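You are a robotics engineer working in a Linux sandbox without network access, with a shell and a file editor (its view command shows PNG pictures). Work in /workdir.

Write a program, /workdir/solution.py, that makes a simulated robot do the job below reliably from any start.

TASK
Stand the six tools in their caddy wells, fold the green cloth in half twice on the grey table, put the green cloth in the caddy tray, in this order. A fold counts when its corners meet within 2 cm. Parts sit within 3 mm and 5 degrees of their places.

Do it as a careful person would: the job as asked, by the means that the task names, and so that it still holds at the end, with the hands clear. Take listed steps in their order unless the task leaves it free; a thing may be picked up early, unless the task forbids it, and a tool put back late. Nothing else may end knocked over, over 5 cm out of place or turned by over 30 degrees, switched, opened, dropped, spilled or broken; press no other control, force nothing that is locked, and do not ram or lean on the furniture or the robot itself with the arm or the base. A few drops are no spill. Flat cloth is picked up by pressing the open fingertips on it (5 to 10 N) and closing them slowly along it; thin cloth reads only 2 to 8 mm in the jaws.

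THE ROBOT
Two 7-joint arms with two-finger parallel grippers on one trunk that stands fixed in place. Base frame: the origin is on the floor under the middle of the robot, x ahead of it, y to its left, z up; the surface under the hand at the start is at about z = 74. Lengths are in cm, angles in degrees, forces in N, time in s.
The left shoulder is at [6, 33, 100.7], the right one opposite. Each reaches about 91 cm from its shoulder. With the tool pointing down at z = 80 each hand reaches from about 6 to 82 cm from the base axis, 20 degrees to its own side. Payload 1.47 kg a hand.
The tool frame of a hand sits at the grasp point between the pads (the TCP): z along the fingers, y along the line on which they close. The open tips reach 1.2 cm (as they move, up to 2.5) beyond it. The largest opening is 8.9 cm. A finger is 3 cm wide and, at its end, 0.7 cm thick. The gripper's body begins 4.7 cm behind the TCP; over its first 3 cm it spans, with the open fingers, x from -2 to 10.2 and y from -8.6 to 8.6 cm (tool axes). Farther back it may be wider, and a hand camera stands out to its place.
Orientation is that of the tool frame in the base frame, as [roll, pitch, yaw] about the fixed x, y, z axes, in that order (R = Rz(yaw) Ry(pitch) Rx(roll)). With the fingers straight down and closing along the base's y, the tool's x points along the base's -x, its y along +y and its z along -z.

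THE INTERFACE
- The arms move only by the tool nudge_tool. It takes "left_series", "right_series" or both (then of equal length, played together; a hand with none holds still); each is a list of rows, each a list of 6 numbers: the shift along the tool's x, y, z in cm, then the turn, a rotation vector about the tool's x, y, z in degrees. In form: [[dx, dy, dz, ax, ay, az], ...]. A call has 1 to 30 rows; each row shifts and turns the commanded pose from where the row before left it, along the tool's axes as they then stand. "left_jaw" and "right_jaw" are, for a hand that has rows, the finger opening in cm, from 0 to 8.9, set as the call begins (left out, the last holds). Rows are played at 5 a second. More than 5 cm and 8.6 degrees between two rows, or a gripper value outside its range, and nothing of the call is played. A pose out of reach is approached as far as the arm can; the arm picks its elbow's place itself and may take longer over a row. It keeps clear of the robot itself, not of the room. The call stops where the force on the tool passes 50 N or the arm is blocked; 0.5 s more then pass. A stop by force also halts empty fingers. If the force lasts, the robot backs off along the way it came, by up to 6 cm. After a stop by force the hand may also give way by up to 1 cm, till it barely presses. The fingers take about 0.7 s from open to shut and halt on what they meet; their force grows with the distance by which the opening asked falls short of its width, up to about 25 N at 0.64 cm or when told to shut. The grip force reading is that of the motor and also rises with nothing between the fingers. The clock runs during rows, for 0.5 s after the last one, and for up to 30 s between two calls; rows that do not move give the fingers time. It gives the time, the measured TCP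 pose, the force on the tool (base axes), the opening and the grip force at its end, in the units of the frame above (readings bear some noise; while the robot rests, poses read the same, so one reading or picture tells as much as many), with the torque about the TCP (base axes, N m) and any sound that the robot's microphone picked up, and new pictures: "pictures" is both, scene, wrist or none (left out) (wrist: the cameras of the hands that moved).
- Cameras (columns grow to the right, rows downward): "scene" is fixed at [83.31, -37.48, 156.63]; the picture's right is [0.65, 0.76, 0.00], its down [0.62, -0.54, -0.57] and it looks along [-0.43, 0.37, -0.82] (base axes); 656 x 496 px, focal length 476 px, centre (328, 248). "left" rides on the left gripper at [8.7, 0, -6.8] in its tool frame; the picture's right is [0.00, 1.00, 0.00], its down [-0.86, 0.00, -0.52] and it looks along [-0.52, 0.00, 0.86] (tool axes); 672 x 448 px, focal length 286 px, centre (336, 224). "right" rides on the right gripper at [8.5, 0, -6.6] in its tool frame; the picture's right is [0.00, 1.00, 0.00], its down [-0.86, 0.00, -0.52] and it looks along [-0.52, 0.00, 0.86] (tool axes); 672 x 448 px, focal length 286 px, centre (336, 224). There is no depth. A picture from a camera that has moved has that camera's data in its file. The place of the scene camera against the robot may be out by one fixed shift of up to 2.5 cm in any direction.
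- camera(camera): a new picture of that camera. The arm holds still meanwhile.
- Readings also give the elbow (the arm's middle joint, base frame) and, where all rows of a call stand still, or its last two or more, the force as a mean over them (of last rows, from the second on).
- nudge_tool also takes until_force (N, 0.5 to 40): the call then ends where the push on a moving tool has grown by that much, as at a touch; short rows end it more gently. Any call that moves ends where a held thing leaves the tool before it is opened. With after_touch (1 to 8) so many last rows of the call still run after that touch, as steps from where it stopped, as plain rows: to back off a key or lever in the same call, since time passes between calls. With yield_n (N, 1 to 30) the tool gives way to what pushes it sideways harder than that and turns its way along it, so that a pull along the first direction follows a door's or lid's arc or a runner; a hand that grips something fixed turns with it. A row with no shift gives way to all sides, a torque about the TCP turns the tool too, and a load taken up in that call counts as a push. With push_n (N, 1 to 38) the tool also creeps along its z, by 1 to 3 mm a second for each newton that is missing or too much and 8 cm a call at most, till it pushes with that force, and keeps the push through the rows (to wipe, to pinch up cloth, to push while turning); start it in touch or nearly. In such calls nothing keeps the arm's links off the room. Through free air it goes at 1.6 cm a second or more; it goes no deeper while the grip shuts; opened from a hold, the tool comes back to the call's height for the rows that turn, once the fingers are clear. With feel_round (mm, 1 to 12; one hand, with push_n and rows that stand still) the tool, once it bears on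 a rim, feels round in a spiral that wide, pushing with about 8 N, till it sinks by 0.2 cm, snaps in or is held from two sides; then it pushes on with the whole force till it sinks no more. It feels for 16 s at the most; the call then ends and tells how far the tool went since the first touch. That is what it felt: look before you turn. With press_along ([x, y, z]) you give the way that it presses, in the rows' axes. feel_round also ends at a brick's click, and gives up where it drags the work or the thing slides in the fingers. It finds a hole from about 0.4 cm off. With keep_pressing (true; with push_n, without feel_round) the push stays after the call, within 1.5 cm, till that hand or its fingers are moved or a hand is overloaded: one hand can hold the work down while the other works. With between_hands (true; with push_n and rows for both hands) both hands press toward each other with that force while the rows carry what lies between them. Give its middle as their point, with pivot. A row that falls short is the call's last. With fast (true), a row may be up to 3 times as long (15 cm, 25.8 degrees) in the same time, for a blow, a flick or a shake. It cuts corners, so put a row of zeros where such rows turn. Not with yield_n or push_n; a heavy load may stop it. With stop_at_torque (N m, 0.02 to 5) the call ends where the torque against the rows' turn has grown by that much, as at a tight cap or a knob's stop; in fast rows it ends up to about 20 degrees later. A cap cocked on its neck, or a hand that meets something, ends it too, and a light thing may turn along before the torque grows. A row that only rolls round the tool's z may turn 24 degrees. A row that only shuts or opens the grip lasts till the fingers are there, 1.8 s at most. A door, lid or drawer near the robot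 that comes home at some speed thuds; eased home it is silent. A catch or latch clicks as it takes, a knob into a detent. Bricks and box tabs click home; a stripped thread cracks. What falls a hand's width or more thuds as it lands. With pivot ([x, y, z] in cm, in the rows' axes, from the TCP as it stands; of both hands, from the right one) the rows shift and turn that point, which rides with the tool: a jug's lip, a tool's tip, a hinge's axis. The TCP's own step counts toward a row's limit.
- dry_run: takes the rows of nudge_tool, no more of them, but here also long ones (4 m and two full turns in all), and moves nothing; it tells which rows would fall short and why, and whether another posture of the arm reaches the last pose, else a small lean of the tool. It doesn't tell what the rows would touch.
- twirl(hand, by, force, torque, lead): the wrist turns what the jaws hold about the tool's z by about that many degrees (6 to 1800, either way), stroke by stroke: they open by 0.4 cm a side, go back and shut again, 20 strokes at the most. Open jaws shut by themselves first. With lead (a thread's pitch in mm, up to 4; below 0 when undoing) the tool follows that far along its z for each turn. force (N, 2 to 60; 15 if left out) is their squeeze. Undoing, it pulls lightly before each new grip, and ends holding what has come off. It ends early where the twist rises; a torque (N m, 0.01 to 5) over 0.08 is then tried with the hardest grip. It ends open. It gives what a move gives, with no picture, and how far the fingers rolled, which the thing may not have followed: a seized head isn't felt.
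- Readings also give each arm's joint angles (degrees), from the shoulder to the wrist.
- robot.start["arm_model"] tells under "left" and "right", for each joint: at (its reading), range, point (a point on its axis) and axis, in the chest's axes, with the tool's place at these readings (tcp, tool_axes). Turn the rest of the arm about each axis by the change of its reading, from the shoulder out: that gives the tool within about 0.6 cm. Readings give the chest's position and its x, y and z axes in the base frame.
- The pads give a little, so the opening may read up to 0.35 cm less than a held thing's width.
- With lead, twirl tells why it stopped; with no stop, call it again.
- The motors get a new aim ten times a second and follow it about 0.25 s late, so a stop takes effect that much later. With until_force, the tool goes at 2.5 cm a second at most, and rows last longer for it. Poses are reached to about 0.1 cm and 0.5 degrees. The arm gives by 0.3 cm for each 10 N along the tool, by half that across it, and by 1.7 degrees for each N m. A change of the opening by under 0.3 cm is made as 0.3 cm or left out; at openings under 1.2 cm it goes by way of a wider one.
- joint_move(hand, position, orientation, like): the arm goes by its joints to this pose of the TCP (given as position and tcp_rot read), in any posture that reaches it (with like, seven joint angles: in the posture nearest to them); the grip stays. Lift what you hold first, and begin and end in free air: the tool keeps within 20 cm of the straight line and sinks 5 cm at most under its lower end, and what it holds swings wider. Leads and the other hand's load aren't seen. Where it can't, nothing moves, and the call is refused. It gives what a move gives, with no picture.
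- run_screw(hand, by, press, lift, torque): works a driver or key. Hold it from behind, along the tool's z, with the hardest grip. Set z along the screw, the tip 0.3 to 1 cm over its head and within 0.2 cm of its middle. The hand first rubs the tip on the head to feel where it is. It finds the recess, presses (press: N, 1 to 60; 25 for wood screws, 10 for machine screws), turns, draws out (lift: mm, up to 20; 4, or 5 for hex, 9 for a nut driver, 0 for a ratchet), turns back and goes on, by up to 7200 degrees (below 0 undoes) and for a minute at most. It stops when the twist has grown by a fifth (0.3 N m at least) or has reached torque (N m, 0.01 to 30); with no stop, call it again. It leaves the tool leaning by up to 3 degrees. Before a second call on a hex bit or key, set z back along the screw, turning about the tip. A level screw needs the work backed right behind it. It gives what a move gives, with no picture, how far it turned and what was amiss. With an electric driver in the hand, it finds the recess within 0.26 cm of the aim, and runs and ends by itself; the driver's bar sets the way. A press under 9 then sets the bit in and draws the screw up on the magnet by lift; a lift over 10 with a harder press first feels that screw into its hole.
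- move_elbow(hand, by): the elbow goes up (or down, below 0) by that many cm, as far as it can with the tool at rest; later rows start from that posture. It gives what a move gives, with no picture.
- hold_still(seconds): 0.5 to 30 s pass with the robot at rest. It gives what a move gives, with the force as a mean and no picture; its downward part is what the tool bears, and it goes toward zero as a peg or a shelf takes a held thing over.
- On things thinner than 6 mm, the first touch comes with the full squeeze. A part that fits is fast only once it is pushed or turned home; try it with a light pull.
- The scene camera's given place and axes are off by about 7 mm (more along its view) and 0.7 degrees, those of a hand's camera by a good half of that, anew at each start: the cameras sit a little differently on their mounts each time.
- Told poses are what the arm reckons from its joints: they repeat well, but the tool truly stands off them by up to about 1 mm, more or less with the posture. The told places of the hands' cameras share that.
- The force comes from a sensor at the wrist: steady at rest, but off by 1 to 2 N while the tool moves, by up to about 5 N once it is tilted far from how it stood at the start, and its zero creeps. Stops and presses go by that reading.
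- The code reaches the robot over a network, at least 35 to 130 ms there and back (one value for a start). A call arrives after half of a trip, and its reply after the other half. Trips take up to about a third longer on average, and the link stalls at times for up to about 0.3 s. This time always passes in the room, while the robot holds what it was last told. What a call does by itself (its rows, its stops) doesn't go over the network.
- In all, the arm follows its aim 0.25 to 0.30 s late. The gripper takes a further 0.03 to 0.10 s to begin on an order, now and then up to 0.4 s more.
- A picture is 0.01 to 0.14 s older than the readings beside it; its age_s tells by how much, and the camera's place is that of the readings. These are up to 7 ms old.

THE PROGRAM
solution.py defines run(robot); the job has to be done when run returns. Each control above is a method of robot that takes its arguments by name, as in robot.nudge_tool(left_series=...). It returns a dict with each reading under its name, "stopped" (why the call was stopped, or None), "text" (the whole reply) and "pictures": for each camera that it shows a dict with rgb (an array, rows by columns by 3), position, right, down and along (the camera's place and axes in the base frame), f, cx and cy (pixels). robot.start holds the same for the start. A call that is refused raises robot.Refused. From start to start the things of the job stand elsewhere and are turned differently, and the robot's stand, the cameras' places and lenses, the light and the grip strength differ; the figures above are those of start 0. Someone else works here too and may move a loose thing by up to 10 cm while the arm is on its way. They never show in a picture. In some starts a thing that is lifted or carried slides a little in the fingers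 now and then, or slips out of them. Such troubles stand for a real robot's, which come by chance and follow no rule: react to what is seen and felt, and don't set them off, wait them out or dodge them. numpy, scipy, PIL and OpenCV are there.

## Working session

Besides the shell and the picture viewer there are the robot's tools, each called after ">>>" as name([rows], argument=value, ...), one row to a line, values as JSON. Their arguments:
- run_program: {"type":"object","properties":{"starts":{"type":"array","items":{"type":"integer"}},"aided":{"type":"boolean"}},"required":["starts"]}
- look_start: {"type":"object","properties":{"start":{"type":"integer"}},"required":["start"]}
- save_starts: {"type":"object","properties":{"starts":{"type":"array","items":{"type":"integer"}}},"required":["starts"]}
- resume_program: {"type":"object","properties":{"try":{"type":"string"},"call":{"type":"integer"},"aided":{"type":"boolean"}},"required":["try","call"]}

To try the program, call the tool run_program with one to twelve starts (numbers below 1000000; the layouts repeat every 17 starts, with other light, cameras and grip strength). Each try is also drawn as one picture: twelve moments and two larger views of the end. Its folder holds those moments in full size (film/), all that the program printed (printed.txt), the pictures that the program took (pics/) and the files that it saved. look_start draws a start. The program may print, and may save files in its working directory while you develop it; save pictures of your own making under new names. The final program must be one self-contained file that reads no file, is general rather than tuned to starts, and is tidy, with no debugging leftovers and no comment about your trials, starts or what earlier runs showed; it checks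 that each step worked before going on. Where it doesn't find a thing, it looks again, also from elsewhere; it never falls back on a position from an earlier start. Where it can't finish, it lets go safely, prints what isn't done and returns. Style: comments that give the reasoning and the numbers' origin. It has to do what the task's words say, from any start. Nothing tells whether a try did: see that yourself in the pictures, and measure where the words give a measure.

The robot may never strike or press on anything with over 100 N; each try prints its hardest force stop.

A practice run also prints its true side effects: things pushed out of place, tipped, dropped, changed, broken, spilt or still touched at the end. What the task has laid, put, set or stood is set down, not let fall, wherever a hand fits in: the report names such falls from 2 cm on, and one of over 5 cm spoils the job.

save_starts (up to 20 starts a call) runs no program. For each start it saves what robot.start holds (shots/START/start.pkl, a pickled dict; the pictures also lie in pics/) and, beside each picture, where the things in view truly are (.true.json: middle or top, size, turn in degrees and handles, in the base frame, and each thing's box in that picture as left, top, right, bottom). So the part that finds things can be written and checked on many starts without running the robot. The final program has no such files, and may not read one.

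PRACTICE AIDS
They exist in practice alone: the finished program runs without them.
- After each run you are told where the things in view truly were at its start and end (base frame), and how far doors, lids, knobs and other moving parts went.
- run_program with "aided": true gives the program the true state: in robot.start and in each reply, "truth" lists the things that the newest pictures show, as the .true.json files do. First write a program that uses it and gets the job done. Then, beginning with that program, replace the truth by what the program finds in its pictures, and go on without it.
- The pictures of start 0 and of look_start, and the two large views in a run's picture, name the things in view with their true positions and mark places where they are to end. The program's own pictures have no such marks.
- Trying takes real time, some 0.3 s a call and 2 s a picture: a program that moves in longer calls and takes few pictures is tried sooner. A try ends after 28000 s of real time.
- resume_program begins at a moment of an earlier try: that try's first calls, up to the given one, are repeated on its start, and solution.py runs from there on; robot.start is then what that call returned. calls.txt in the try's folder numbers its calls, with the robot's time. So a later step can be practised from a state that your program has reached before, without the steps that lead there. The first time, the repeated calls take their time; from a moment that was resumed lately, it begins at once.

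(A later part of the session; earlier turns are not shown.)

View /workdir/viz/a.png

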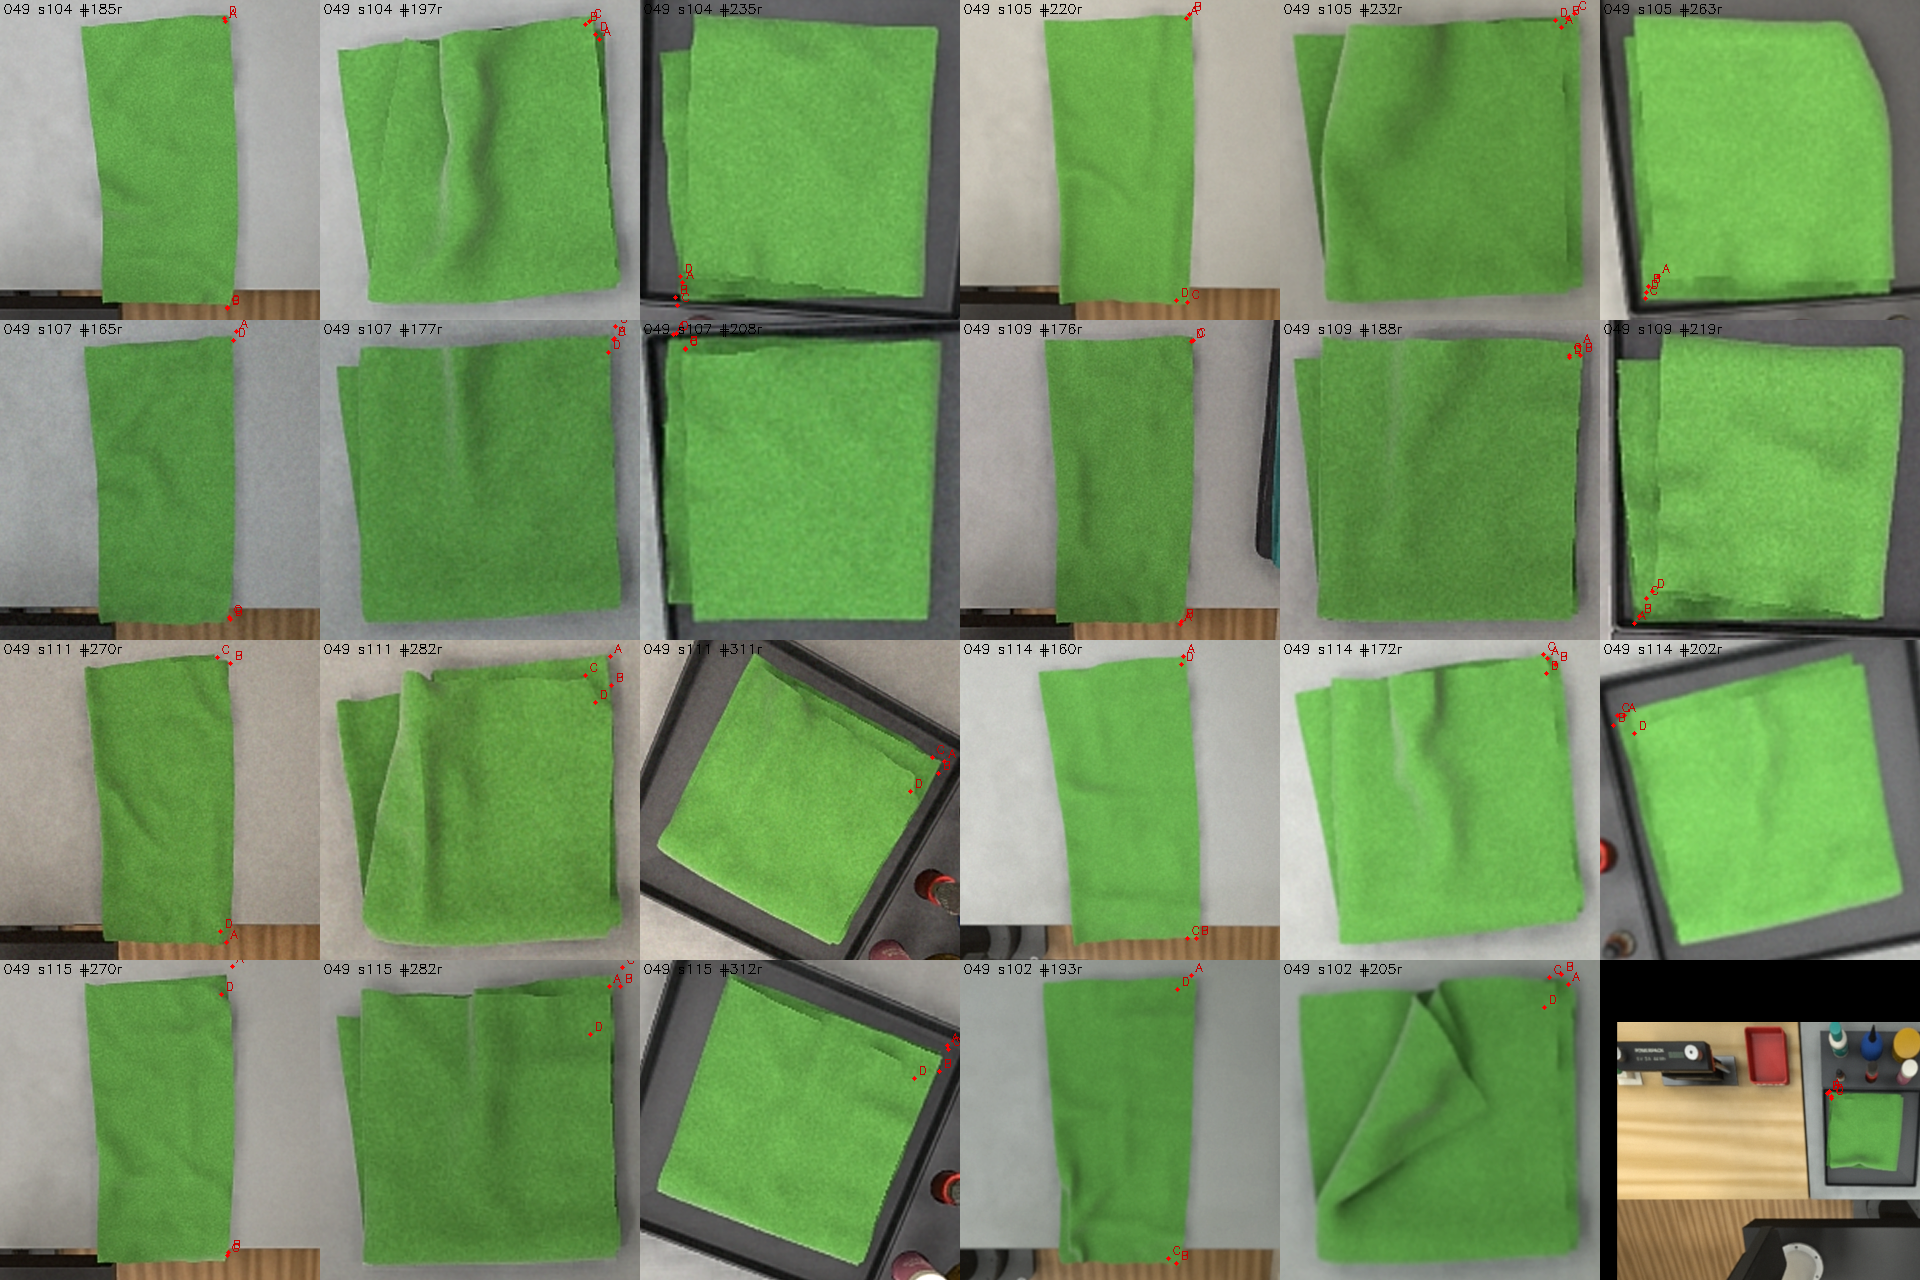

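View /workdir/runs/049_start109/film.png

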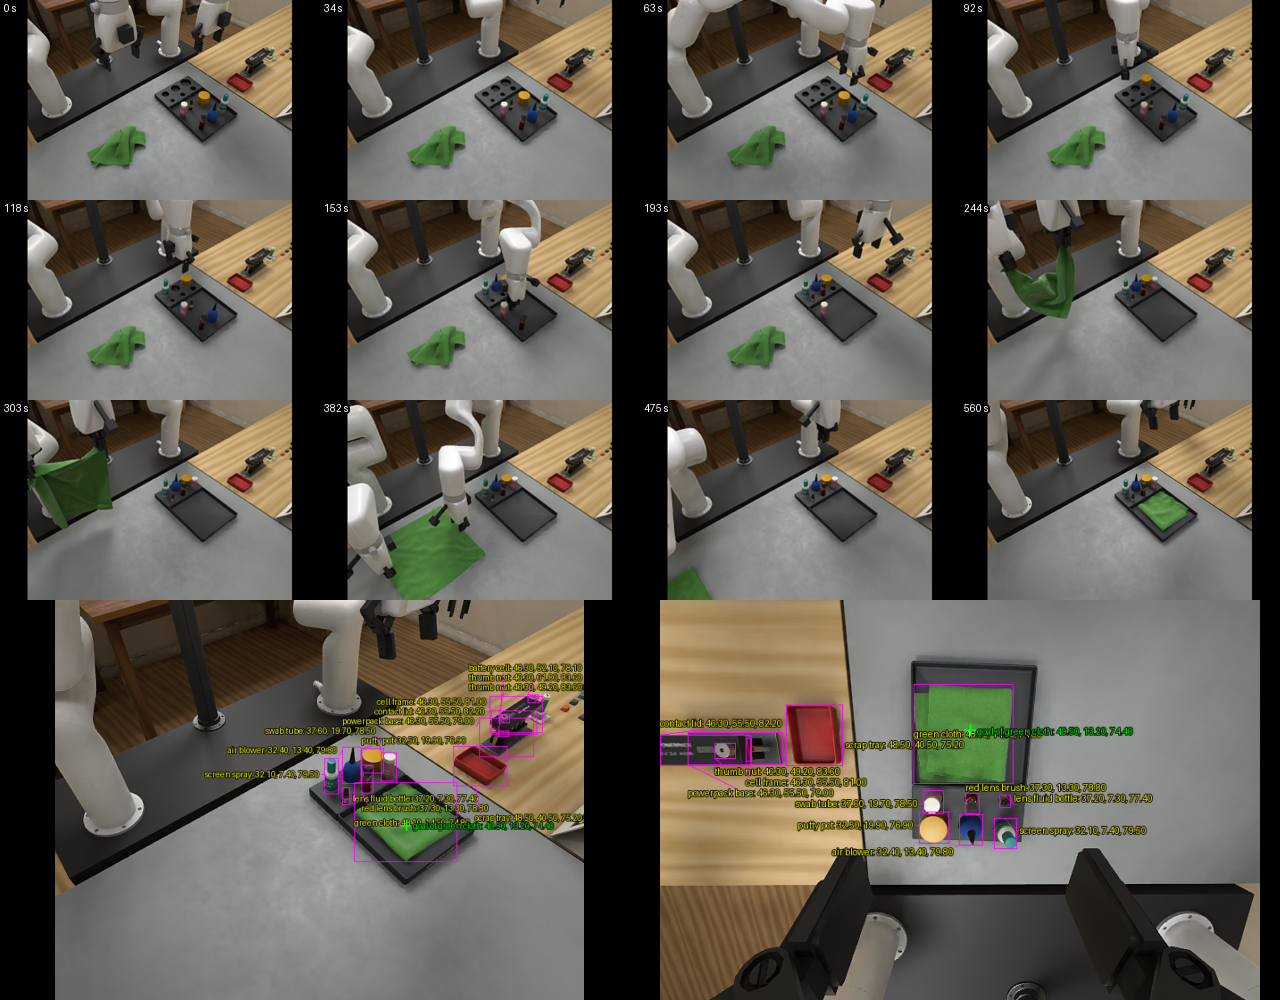

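```bash
cd /workdir && ls && wc -l src/*.py dev/*.py && cat src/cloth_do.py
```

```text
dev
pics
runs
shots
solution.py
src
src_014
src_025
src_029
src_036
src_045
src_048
start0
viz
   157 src/caddy.py
   713 src/cloth_do.py
   157 src/cloth_see.py
   237 src/motion.py
   225 src/tool_do.py
   179 src/tool_see.py
   111 src/view.py
   131 src/work.py
    20 dev/_main.py
    11 dev/_t.py
   113 dev/_v.py
    89 dev/base0.py
    55 dev/base1.py
    11 dev/build.py
    19 dev/corners.py
    27 dev/crop.py
    29 dev/e1.py
    46 dev/e2.py
    50 dev/e3.py
    45 dev/e4.py
    32 dev/e5.py
    21 dev/ear.py
     4 dev/ed.py
    57 dev/edge.py
    77 dev/f2.py
    17 dev/flat.py
    65 dev/lam.py
    16 dev/lib.py
    91 dev/logger.py
    21 dev/m_all.py
    67 dev/m_catch.py
    17 dev/m_cloth.py
   120 dev/m_ear.py
    44 dev/m_exp.py
    84 dev/m_f2.py
   137 dev/m_sl.py
     7 dev/m_tools.py
    20 dev/mk.py
    53 dev/mock.py
    10 dev/mock2.py
     9 dev/overview.py
    25 dev/p1.py
    58 dev/p1f.py
    14 dev/p2.py
    47 dev/p3.py
   124 dev/p4.py
    36 dev/p4f.py
    58 dev/p5.py
    30 dev/p6.py
    23 dev/p7.py
    35 dev/plan.py
     9 dev/r1.py
    13 dev/sheet.py
    29 dev/show.py
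   122 dev/sl.py
    15 dev/t_cad.py
    22 dev/t_cad2.py
    24 dev/t_col.py
    21 dev/t_f1.py
    13 dev/t_f2.py
    78 dev/t_geo.py
    25 dev/t_geo2.py
    27 dev/t_hue.py
    19 dev/t_mid.py
    16 dev/t_near.py
    47 dev/t_out.py
    15 dev/t_plan.py
    25 dev/t_shape.py
    25 dev/t_survey.py
    25 dev/t_tool.py
    36 dev/t_tool2.py
    10 dev/t_tool3.py
    12 dev/t_tool4.py
    10 dev/t_tool5.py
    29 dev/t_tool6.py
    38 dev/t_well.py
    33 dev/top.py
   112 dev/x.py
    24 dev/zc.py
  4718 total


# ---------------------------------------------------------------------------
# Handling the cloth
# ---------------------------------------------------------------------------

AHEAD = np.array([1.0, 0.0])
RIGHT = np.array([0.0, -1.0])
LAY_YAWS = {"left": (0, 180), "right": (-330, -160)}  # the cameras keep off the caddy
STAND_BY = pose((34, 14), 102, 90)


class ClothHands:
    """Pinching, carrying and letting go, in the free part of the table to the right of the caddy."""

    def __init__(self, place):
        self.place, self.arms = place, place.arms
        self.held = {}  # for each hand that holds the cloth, the opening from which it pinched
        self.measure_room()
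        self.where = np.array([45.0, self.line - 18])  # where to look for the cloth
        self.laid_at = None                            # the x of the side that was held last
        self.edge = None                               # the x of the table's near edge, once it has been felt

    def measure_room(self):
        """The cloth is laid ahead of x = start and to the right of y = line.

        The left hand has to pass the caddy 3 cm inside that line, leaning over it where its arm is too short.
        """
        place = self.place
        corners = place.caddy.corners()
        rim = np.vstack([np.linspace(a, b, 20) for a, b in zip(corners, np.roll(corners, 1, axis=0))])
        self.balls = np.vstack([np.c_[on_level(rim, RIM - 0.5), np.full(len(rim), 0.5)]]
                               + [tool.balls() for tool in place.tools if tool.foot is not None])
        self.start = max(place.table.near + 4, 25)
        self.line = min(corners[:, 1].min() - 2.8, -11)
        while min(hand_clearance(in_reach("left", pose((x, self.line - 3), TABLE + 1, yaw)), 3, self.balls)
                  for x in self.start + np.arange(0, 36, 2) for yaw in (0, 90, 180)) < 1.2:
            self.line -= 0.5
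        log('work area', self.start, self.line)  # DEV

    def look(self, folds=0):
        """The cloth's outline from straight above, by the right hand's camera; whole, if that can be had."""
        place, z = self.place, (112.0, 104.0, 98.0)[folds]
        elsewhere = [(45, self.line - 22), place.caddy.middle, (62, self.line - 22), (42, self.line - 45)]
        for attempt in range(6):
            for hand in HANDS:
                place.straighten(hand)
            outside = place.caddy.outside(self.where)
            if outside < 6 or self.where[1] > -12:
                place.park("left")
            elif self.arms.pose("left")[1] < STAND_BY[1] - 3:
                place.go(left=place.way_to("left", STAND_BY))
            view = place.look("right", aimed(on_level(self.where, TABLE), z, -180, tilt=18, off=17))
            outline = Outline(view, (TABLE if outside > 0 else FLOOR) + 0.12 * 2 ** folds)
            if outline.area > 40:
                self.where = outline.middle
                if outline.whole or attempt >= 2:
                    return outline
                z = min(z + 6, 118)
            elif elsewhere:
                self.where, z = np.array(elsewhere.pop(0)), 114
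        raise GiveUp("I can't find the cloth")

    def was_held(self, point):
        return self.laid_at is not None and abs(point[0] - self.laid_at) < 6

    def pinch_pose(self, hand, point, closing, opening, partner=None, level=TABLE, shift=(0, 0)):
        """The best pose for a pinch at the point that closes along the heading: its merit, and the pose.

        Out of easy reach the hand leans, but only about the closing line, so that both fingers
        bear on the cloth; they do so with their inner corners then. `partner` is the other
        hand's point, and `shift` how far this one is to slide.
        """
        side = towards(closing + 90)
        side *= np.sign(side @ (point - SHOULDER[hand][:2]))
        options = []
        for turn in (90, -90):
            yaw, room = free_yaw(hand, point, closing + turn)
            for lean in range(0, 30, 2):
                p = pose(point + 1.3 * min(lean / 6, 1) * side, level, yaw, lean * side)
                if reach_left_over(hand, p) > 1:
                    break
            way = np.linspace(p, p + pose(shift, 0, 0), 1 + int(np.linalg.norm(shift)))
            clearance = min(hand_clearance(q, opening, self.balls) for q in way)
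            merit = -0.08 * lean - 0.15 * max(35 - room, 0) - 10 * max(0.8 - clearance, 0)
            merit -= 5 * max(1 - reach_left_over(hand, p), 0) + 5 * max(1 - self.place.table.inside(point), 0)
            merit -= 2 * max(18.5 - dist(point - 8.6 * towards(yaw), SHOULDER[OTHER[hand]][:2]), 0)  # the camera's room
            if partner is not None:
                # Neither the camera nor the forearm may come near the other hand.
                merit -= 0.4 * max(19 - dist(point - 8 * towards(yaw), partner), 0)
                arm = np.linspace(SHOULDER[hand][:2], point, 20)
                merit -= 0.7 * max(15 - np.linalg.norm(arm - partner, axis=1).min(), 0)
                yaw += wrap(-90 - heading(SIDE[hand] * (partner - point)))
            # To come side by side with the other, the hand shouldn't have to twist the cloth.
            options.append((merit - 0.01 * abs(yaw - np.clip(yaw, *LAY_YAWS[hand])), p))
        return max(options, key=lambda option: option[0])

    def touch_down(self, poses, before, opening):
        """Set the open fingers on the cloth at the poses (by hand), if it still lies as the outline `before` shows."""
        place = self.place
        between, ways = np.mean([p[:2] for p in poses.values()], axis=0), {}
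        for hand, p in poses.items():
            # Two hands do their turning 7 cm farther out, where their cameras can't meet.
            out = pose(p[:2] + 7 * unit(p[:2] - between), CLEAR, p[3], p[4:])
            way = place.way_to(hand, out)
            ways[hand] = [in_reach(hand, q, 1) for q in (way[0], way[-1], at_height(p, CLEAR), at_height(p, TABLE + 11))]
        place.go(**ways, jaw=opening, rest=1, look=True)
        for hand, p in poses.items():
            self.check_unmoved(hand, before, p[:2])
        DEV_pinch(self, poses)  # DEV
        self.sink(poses, opening)

    def check_unmoved(self, hand, before, point):
        agreement = before.agreement(Outline(self.place.view(hand), before.z), point)
        log('  same', hand, agreement)  # DEV
        if agreement < 0.75:
            raise Setback("the cloth isn't where it was")

    def sink(self, poses, opening):
        arms = self.arms
        over = {hand: at_height(p, p[2] + 2.5) for hand, p in poses.items()}
        arms.move(**over, jaw=opening, step=1.5, until_force=4)
        if any(dist(arms.pose(hand)[:2], p[:2]) > 0.6 or arms.pose(hand)[2] > p[2] + 3.5 for hand, p in over.items()):
            raise Setback("a hand doesn't get to the cloth")
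        arms.move(**{hand: at_height(p, p[2] - 0.5) for hand, p in poses.items()}, step=0.45, until_force=3)

    def slide(self, shifts, push):
        """Move the hands over the table while they press on it."""
        self.arms.move(**{hand: self.arms.pose(hand) + pose(shift, 0, 0) for hand, shift in shifts.items()},
                       step=0.6, push_n=push)

    def pinch(self, poses, before, tries, slack=None, slowly=False):
        """Pinch the cloth up, with each (opening, push) of the tries in turn till the fingers hold it.

        Empty fingers shut to under 0.15 cm; cloth keeps them 0.2 or more apart.
        With `slack`, each hand first slides that far.
        """
        arms = self.arms
        self.touch_down(poses, before, tries[0][0])
        for attempt, (opening, push) in enumerate(tries):
            if attempt:
                self.sink(poses, opening)
            arms.stay(poses, 2, push_n=push)
            if slack:
                self.slide({hand: slack[hand] for hand in poses}, push)
            for jaw in (*np.arange(opening - 0.5, 1.4, -0.5), 0) if slowly else (0,):
                arms.stay(poses, 1, jaw=jaw, push_n=push)
            log('  GRIP', opening, push, *[arms.gap(hand) for hand in poses])  # DEV
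            missed = {hand: p for hand, p in poses.items() if arms.gap(hand) < 0.18}
            self.held.update({hand: opening for hand in poses if hand not in missed})
            if missed:
                # Opened on the cloth, the fingers spread out again what they've gathered.
                arms.stay(missed, 1, jaw=opening, push_n=push)
            arms.move(**{hand: at_height(arms.pose(hand), p[2] + 1.5) for hand, p in poses.items()}, step=1)
            poses = missed
            if not missed:
                return
        if self.held:
            self.press_open(6)
        self.rise(missed)
        raise Setback("the fingers missed the cloth")

    def carry(self, **move):
        """A move with the cloth in the fingers."""
        self.place.go(**move)
        self.check_grip()

    def check_grip(self):
        if any(self.arms.gap(hand) < 0.09 for hand in self.held):
            raise Setback("the cloth slipped out")

    def rise(self, hands):
        self.arms.move(**{hand: in_reach(hand, self.arms.pose(hand) + pose((0, 0), 4, 0), 1) for hand in hands}, step=1.5)

    def release(self, way=np.zeros(2), opening=3.0):
        """Open, draw the fingers off the cloth along `way`, and rise."""
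        hands, self.held = list(self.held), {}
        if hands:
            self.arms.stay(hands, jaw=opening)
            self.arms.move(**{hand: in_reach(hand, self.arms.pose(hand) + pose(way, 0.2, 0), 1) for hand in hands}, step=1.5)
            self.rise(hands)

    def press_open(self, push, strokes=None):
        """Let go by undoing the pinch: the fingers open while they bear on the cloth, and may stroke it flat."""
        arms, held = self.arms, self.held
        arms.move(**{hand: at_height(arms.pose(hand), TABLE - 0.5) for hand in held}, step=0.45, until_force=1.5)
        arms.stay(held, 1, push_n=push)
        arms.stay(held, 1, jaw=max(held.values()), push_n=push)
        self.held = {}
        if strokes:
            self.slide(strokes, 2)
        self.rise(held)

    def put_down(self):
        """After a setback: set down what is still held, so that it doesn't fall, and let go."""
        arms, ways = self.arms, {}
        for hand in self.held:
            p = arms.pose(hand)
            if p[2] > TABLE + 4 and arms.gap(hand) > 0.09:
                xy = np.array([self.start + 6, self.line - 5 - 15 * (hand == "right" and len(ways))])
                high = TABLE + 44 if self.place.caddy.outside(p[:2]) < 4 else p[2]
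                # It sinks with a drag toward the robot, so that it isn't crumpled.
                ways[hand] = [in_reach(hand, pose(*way, p[3]))
                              for way in ((p, high), (xy + 20 * AHEAD + 3 * RIGHT, high), (xy, TABLE + 2))]
                self.where, self.laid_at = xy + 10 * AHEAD, None
        if len(ways) == 1:
            empty = OTHER[next(iter(ways))]
            arms.move(**{empty: self.place.way_to(empty, PARKED[empty])})
        if ways:
            arms.move(**ways, step=3)
        self.release()

    def lift_side_by_side(self, x, y, z, spare):
        """Bring the left hand up to x, y, z and the right one beside it, `spare` closer; returns their yaws."""
        left, right = self.arms.pose("left"), self.arms.pose("right")
        apart, turn = dist(left[:2], right[:2]), wrap(-90 - heading(right[:2] - left[:2]))
        yaws = {hand: np.clip(p[3] + turn, *LAY_YAWS[hand]) for hand, p in zip(HANDS, (left, right))}
        ways = {"left": [], "right": []}
        for share, rise in ((0, 0.3), (0.25, 0.7), (0.5, 1), (0.75, 1), (1, 1)):
            xy = left[:2] + share * ((x, y) - left[:2])
            # The robot keeps its hands 19.5 cm apart.
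            reach = max(apart - spare, min(apart, 20)) * towards(-90 - (1 - share) * turn)
            for hand, p, point in zip(HANDS, (left, right), (xy, xy + reach)):
                there = pose(point, p[2] + rise * (z - p[2]), p[3] + share * (yaws[hand] - p[3]))
                ways[hand].append(in_reach(hand, there))
        self.carry(**ways, step=3, rest=1)
        return yaws

    def lay(self, ends, yaws, way, path, step):
        """Carry the cloth along a path of (distance from the hands' ends along `way`, height, lean)."""
        ways = {hand: [in_reach(hand, pose(xy + on * way, z, yaws[hand], -lean * way)) for on, z, lean in path]
                for hand, xy in ends.items()}
        self.carry(**{hand: poses[0] for hand, poses in ways.items()}, step=3, rest=2)
        self.carry(**{hand: poses[1:] for hand, poses in ways.items()}, step=step)

    def shift_into_reach(self, outline, point):
        """The least shift of the cloth, on the free table, that lets the left hand work upright at the point."""
        shifts = np.array(list(itertools.product(np.arange(-30, 31, 1.5), repeat=2)))
        edge, there = outline.points[::10] + shifts[:, None], point + shifts
        swept = np.min([self.place.caddy.outside(edge - share * shifts[:, None]).min(axis=1) for share in (0, 0.3, 0.6)], axis=0)
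        trouble = np.maximum([np.linalg.norm(there - SHOULDER["left"][:2], axis=1) - 70,
                              5 - self.place.caddy.outside(there),
                              30 * (min(2, self.place.caddy.outside(outline.points).min()) - swept),
< truncated lines 339-549 >
...5, 23))
        way = -1 if apart > 28.5 else way
        log('STRETCH', apart, arms.gap('left'), arms.gap('right'), way, 'side' if hold.by_side else 'tips')  # DEV
        x = hands.start + (hang + 4) * (way > 0)
        path = [(-hang - 4, hang + 2), (-hang - 1, hang - 1), (-hang / 2, hang / 2 - 0.5), (0, 3.3)]
        ends = {"left": np.array([x, y]), "right": np.array([x, y - apart])}
        hands.lay(ends, yaws, way * AHEAD, [(on, TABLE + z, 0) for on, z in path], step=2.5)
        # Each corner sticks down out of its pinch. It's set down with a move toward the other hand, so that it's laid outward.
        landing = ((2, {"left": 0.8, "right": 3.3}), (0, {"left": 0.6, "right": 0.6}))
        hands.carry(**{hand: [in_reach(hand, pose(ends[hand] + sway * RIGHT, TABLE + z[hand], yaws[hand])) for sway, z in landing]
                       for hand in HANDS}, step=1)
        hands.press_open(3, {hand: 1.5 * way * AHEAD - SIDE[hand] * (overhang - 2.7) * RIGHT for hand in HANDS})
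        hands.where, hands.laid_at = np.array([x - way * hang / 2, y - apart / 2]), x

    def fetch(self, outline):
        """With the right hand alone, lift the cloth by a tip and draw it out toward the left hand."""
        hands, caddy, options = self.hands, self.hands.place.caddy, []
        spots = [(tip.point + 3 * tip.inward, tip.inward, min(tip.doubt, 3)) for tip in outline.corners]
        spots += [(edge + 3 * unit(outline.centre - edge), outline.centre - edge, 6) for edge in outline.points[::20]]
        for point, inward, doubt in spots:
            level = caddy.level(point)
            if outline.covers(point) and all(caddy.level(point + 3 * way) == level for way in towards(np.arange(0, 360, 45)).T):
                for turn in (90, 50, 130):
                    merit, p = hands.pinch_pose("right", point, heading(inward) + turn, 4.2, level=level)
                    if merit > -4:
                        options.append((merit - doubt + 0.5 * self.chance.normal(), p))
        if not options:
            raise GiveUp("I can't get at the cloth")
        p = max(options, key=lambda option: option[0])[1]
        log('  FETCH')  # DEV
        hands.place.park("left")
        hands.pinch({"right": p}, outline, ON_A_HEAP)
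        # By a corner it hangs 42 cm deep.
        hands.carry(right=in_reach("right", at_height(p, TABLE + 45)), step=3)
        end = np.array([hands.start + 7, hands.line - 4])
        hands.lay({"right": end}, {"right": np.clip(p[3], -300, -240)}, -RIGHT,
                  [(-40, TABLE + 45, 0), (-40, TABLE + 39, 0), (-20, TABLE + 17, 0), (-2, TABLE + 2, 0), (0, TABLE + 1, 0)], step=3)
        hands.press_open(3)
        hands.where, hands.laid_at, self.widest = end + 18 * RIGHT, None, 0.0


# ---------------------------------------------------------------------------
# Folding the cloth and putting it in the tray
#
# Lifted by its middle line, the cloth's halves hang together; laid down with a
# drag, their corners trail together.
# ---------------------------------------------------------------------------

STEPS = 40
DIAGONAL = 21.8  # of the twice folded cloth, whose bends take up 0.3 cm of each side
EDGE_Y = -55.5   # where the right hand gets under the table's edge: the robot's platform ends at y = -48
FAR_PARKED = pose((22, 62), 104, 150)


class ClothWork:
    def __init__(self, place):
        self.place, self.arms = place, place.arms
        self.hands = ClothHands(place)
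        self.spreading = Spreading(self.hands)
        self.folds, self.fold_way = 0, RIGHT  # the folds made so far, and the way that the last one faces
        self.allowed = 0.9                    # the flaw (cm) with which the cloth counts as lying open

    def middle_line(self, outline):
        """The middles of the left and right sides, if the cloth lies open."""
        if outline.area < 0.92 * CLOTH ** 2:
            return None
        box = outline.box(RIGHT)
        log('  square', np.array([heading(box.way), box.length, box.width, box.misfit]), *DEV_square(self, box.middle, box.way))  # DEV
        if max(abs(box.length - CLOTH), abs(box.width - CLOTH)) > 1.5 or box.misfit > 2.5:
            return None
        # A corner that is turned over is blunt, or it shortens a side, as a ripple does.
        corners, blunt, sides = box.corners()
        log('   flaw', sides, blunt, self.allowed)  # DEV
        if max(CLOTH - sides.min(), 1.3 * blunt.max()) > self.allowed:
            self.allowed += 0.2
            return None
        ends = []
        for side, (near, far) in ((-1, corners[:2, 1]), (1, corners[:1:-1, 1])):
            # Ripples lie where it was held, so the middle is reckoned from the end that trailed.
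            held = sum(end * self.hands.was_held(box.to_base((0, end * box.width / 2))) for end in (-1, 1))
            along = (near + far) / 2 + 0.15 + 0.45 * held * max(CLOTH - (far - near), 0)
            ends.append(box.to_base((box.edge(0, side, along, 2.5), along)))
        DEV_aim(self, ends)  # DEV
        return ends

    def lay_fold(self, ends, yaws, way):
        """Lay the hanging halves along `way`, so that the hands end at `ends`, and let go.

        They hang 14 cm. An 8 cm drag on their edges turns both backward, and the lean tips the fold over forward.
        """
        path = ((-26, 17.5, 0), (-25, 14.2, 0), (-17, 12.3, 0), (-13.5, 11, 0), (-2, 1.8, 20), (0, 0.8, 20))
        self.hands.lay(ends, yaws, way, [(on, TABLE + z, lean) for on, z, lean in path], step=2)
        self.hands.release(2.5 * way, opening=1.5)
        self.hands.where, self.hands.laid_at = np.mean(list(ends.values()), axis=0) - 7 * way, None
        self.folds, self.fold_way = self.folds + 1, way

    def fold_once(self, outline, ends):
        """Both hands lift the middle line by its ends."""
        hands, line = self.hands, unit(ends[1] - ends[0])
        merits, poses = zip(*(hands.pinch_pose(hand, end + 1.3 * SIDE[hand] * line, heading(line) + 90, 4.5, other)
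                              for hand, end, other in zip(HANDS, ends, ends[::-1])))
        log('  fold merits', merits)  # DEV
        if min(merits) < -2.5:
            shift = hands.shift_into_reach(outline, ends[0])
            if np.linalg.norm(shift) < 1 or not hands.drag(outline, shift):
                self.spreading.step(outline)
            return
        self.allowed += 1  # a pinch that misses leaves a harmless ripple
        hands.pinch(dict(zip(HANDS, poses)), outline, [(4.5, 8)], slowly=True)
        self.allowed -= 1
        apart = dist(self.arms.pose("left")[:2], self.arms.pose("right")[:2]) - 0.2
        x, y = max(hands.start + 6, 39 + 0.4 * (hands.line + 11)), hands.line - 3
        yaws = hands.lift_side_by_side(x + 26, y, TABLE + 17.5, spare=0.2)
        self.lay_fold({"left": np.array([x, y]), "right": np.array([x, y - apart])}, yaws, -AHEAD)
        hands.laid_at = x

    def at_edge(self, end, inward, overhang):
        """Where to grip, if the cloth's `end` hangs about that far over the table's edge, at the right place."""
        if self.hands.edge is None:
            self.hands.feel_edge()
        over = self.hands.edge - end[0]
        point = end + inward * (over - 0.2) / max(inward[0], 0.1)
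        log('  at edge', over, heading(inward), point)  # DEV
        if abs(over - overhang) < 0.4 and abs(heading(inward)) < 12 and abs(point[1] - EDGE_Y) < 2.5:
            return point
        return None

    def fold_again(self, outline, box):
        """Take one short side by its faces, near the corners, and carry it over onto the other."""
        hands, way = self.hands, -across(box.way)
        line = 5.5 - box.length / 2
        far = box.to_base((line, box.edge(1, -1, line, 4)))
        end = far - (CLOTH - 0.2) * way  # reckoned from the other end, since an overhang droops
        point = self.at_edge(end, way, 1.75)
        if point is None:
            # The far end trails, so the cloth turns a twentieth less than the hand.
            turn = -wrap(heading(way))
            goal = np.array([hands.edge - 1.65 + 7, EDGE_Y + 1])
            hands.tow(outline, way, [end + 7 * way + box.way, goal], [0, 1.05 * turn])
            hands.where, self.fold_way = goal + (9, 1), -RIGHT
            return
        yaw = hands.take_overhang(outline, point, way, layers=2)
        # The fingertips go round the middle line.
        middle = (far + end) / 2
        radius = dist(middle, point)
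        arc = ((-0.9, 0.35, 45), (-0.55, 0.75, 15), (0, 0.97, -20), (0.5, 0.83, -40), (0.82, 0.52, -40), (1, 0.14, -40))
        hands.carry(right=[pose(middle + on * radius * way, TABLE + z * radius, yaw, lean * way) for on, z, lean in arc],
                    step=2, rest=1)
        hands.release(4 * way, opening=2)
        hands.where, self.folds, self.fold_way = middle + CLOTH / 4 * way, 2, -way

    def tray_plan(self, hang):
        """The best way to lay the cloth, which hangs so deep by its four corners, along a diagonal of the tray.

        Its lower tip is drawn in over the rim, which turns that tip backward, and the hand ends by the wells.
        """
        hands, caddy, options = self.hands, self.place.caddy, []
        tray = caddy.to_base(TRAY_MIDDLE)
        # From where the tip is to lie: the distance, the height over the tray's floor and the share of the lean.
        path = ((-6, hang + 3.5, 0), (-5.5, hang + 0.6, 0), (0, hang + 0.3, 0), (4, hang - 0.8, 0.3),
                (9.5, hang - 5, 0.7), (hang - 4, 6.3, 1), (hang - 1.4, 2.4, 1))
        for side, turn, lean in itertools.product((45, 135), (0, 180), (30, 20, 10, 0)):
            way = towards(caddy.yaw + side)
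            tip, yaw = tray - DIAGONAL / 2 * way, free_yaw("right", tray, heading(way) + 90 + turn)[0]
            poses = [in_reach("right", pose(tip + on * way, FLOOR + z, yaw, -share * lean * way), 1.5)
                     for on, z, share in path]
            gone = poses[-1] + pose(2.5 * way, 0.3, 0)
            clearance = min(hand_clearance(p, 4, hands.balls) for p in (poses[-2], poses[-1], gone))
            merit = 6 * min(clearance, 0.7) + 0.1 * min(min(yaw_room("right", p, yaw) for p in poses), 30)
            merit -= 0.06 * (poses[-1][4:] @ way) + 0.1 * abs(poses[-1][4:] @ across(way))
            merit -= 0.03 * np.linalg.norm(poses[0][4:]) + sum(max(1 - reach_left_over("right", p), 0) for p in poses)
            options.append((merit, poses, way, clearance))
        merit, poses, way, clearance = max(options, key=lambda option: option[0])
        log('  tray plan', merit, clearance, poses[0], poses[-1], heading(way))  # DEV
        return poses, way

    def put_in_tray(self, outline, box):
        """Grip the four corners by their faces, so that they stay together, and lay the cloth in the tray."""
        place, hands = self.place, self.hands
        way = unit(box.way - across(box.way))  # from the corners to the cloth's former middle
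        end = box.to_base(box.corner(1, -1)[0]) - DIAGONAL * way
        point = self.at_edge(end, way, 2.8)
        if point is None:
            # While it turns, its corners keep off the shirts that lie on the right.
            turn, goal = -wrap(heading(way)), np.array([hands.edge - 2.6 + 9.5, EDGE_Y])
            start = end + 9.5 * way
            via = (start + goal) / 2 - abs(turn) / 30 * RIGHT
            hands.tow(outline, box.way, [start, via, goal], [0, 0.45 * turn, turn])
            hands.where, self.fold_way = goal + (4, 0), towards(45)
            return
        hang = DIAGONAL - dist(point, end)
        poses, drawn = self.tray_plan(hang)
        place.go(left=place.way_to("left", FAR_PARKED))
        yaw = hands.take_overhang(outline, point, way, layers=4)
        high = CLEAR + hang
        lift = ((1.5, 4, 50), (5, 11, 25), (9, 18, 5), (12, 23, 0), (14, high - TABLE, 0))
        hands.carry(right=[pose(point + on * way, TABLE + z, yaw, lean * way) for on, z, lean in lift], step=2)
        DEV_shot(self, 'lifted')  # DEV
        # With the elbow out, as it is from the grip, the arm wouldn't get across to the tray.
        place.raise_elbow("right")
        DEV_shot(self, 'elbow')  # DEV
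        via = pose((46, -22), high, np.clip(poses[0][3], -270, -150))
        hands.carry(right=[via, in_reach("right", pose(poses[0], high, poses[0][3]), 1.5), poses[0]], step=2.5, turn=6, rest=4)
        DEV_shot(self, 'over')  # DEV
        hands.carry(right=poses[1:], step=1.5, rest=1)
        DEV_shot(self, 'laid')  # DEV
        hands.release(2.5 * drawn, opening=4)
        hands.where, self.fold_way = place.caddy.to_base(TRAY_MIDDLE), towards(heading(drawn) + 225)

    def well_folded(self, outline, box):
        """Whether the outline is that of the folded cloth with its corners together.

        A layer that ends 1.2 cm short leaves the other 0.6 cm longer than the 15.9 cm of
        a true half. One that lies askew widens the open side and notches its corner.
        """
        if np.abs(box.size - (CLOTH / 2, CLOTH / self.folds)).max() > 2.5 or box.misfit > 3.2:
            return False
        _, blunt, sides = box.corners()
        log('** sides', self.folds, sides, blunt, DEV_layers(self, box))  # DEV
        if outline.points[:, 0].min() < self.place.table.near + 0.5:
            return True  # it droops over the table's edge, and was measured before it was slid there
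        if not STRICT: return True  # DEV
        if self.folds == 1:
            return np.all(np.abs(sides[1::2] - 15.9) < 0.6) and sides[0] < 32.7 and blunt[:2].max() < 0.85
        return np.all(np.abs(sides - 15.9) < 1)

    def step(self, setbacks):
        """Look at the cloth and do what it needs next; returns whether it lies folded in the tray."""
        outline = self.hands.look(self.folds)
        box = outline.box(self.fold_way)
        DEV_state(self, outline, box)  # DEV
        # After three setbacks running, the cloth is laid out anew.
        if self.folds and (setbacks >= 3 or not self.well_folded(outline, box)):
            self.folds = 0
        if self.folds == 2 and self.place.caddy.outside(box.middle) < 0:
            return True
        if self.folds == 2:
            self.put_in_tray(outline, box)
        elif self.folds == 1:
            self.fold_again(outline, box)
        elif setbacks < 3 and (ends := self.middle_line(outline)) is not None:
            self.fold_once(outline, ends)
        else:
            self.spreading.step(outline)
        return False

    def run(self):
        setbacks = 0
        for _ in range(STEPS):
            try:
                if self.step(setbacks):
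                    return
                setbacks = 0
            except Setback as setback:
                log('SETBACK', setback)  # DEV
                setbacks += 1
                self.hands.put_down()
                for hand in HANDS if setbacks > 1 else ():
                    self.place.straighten(hand, anyway=True)
        raise GiveUp("the cloth won't lie as it should")
```

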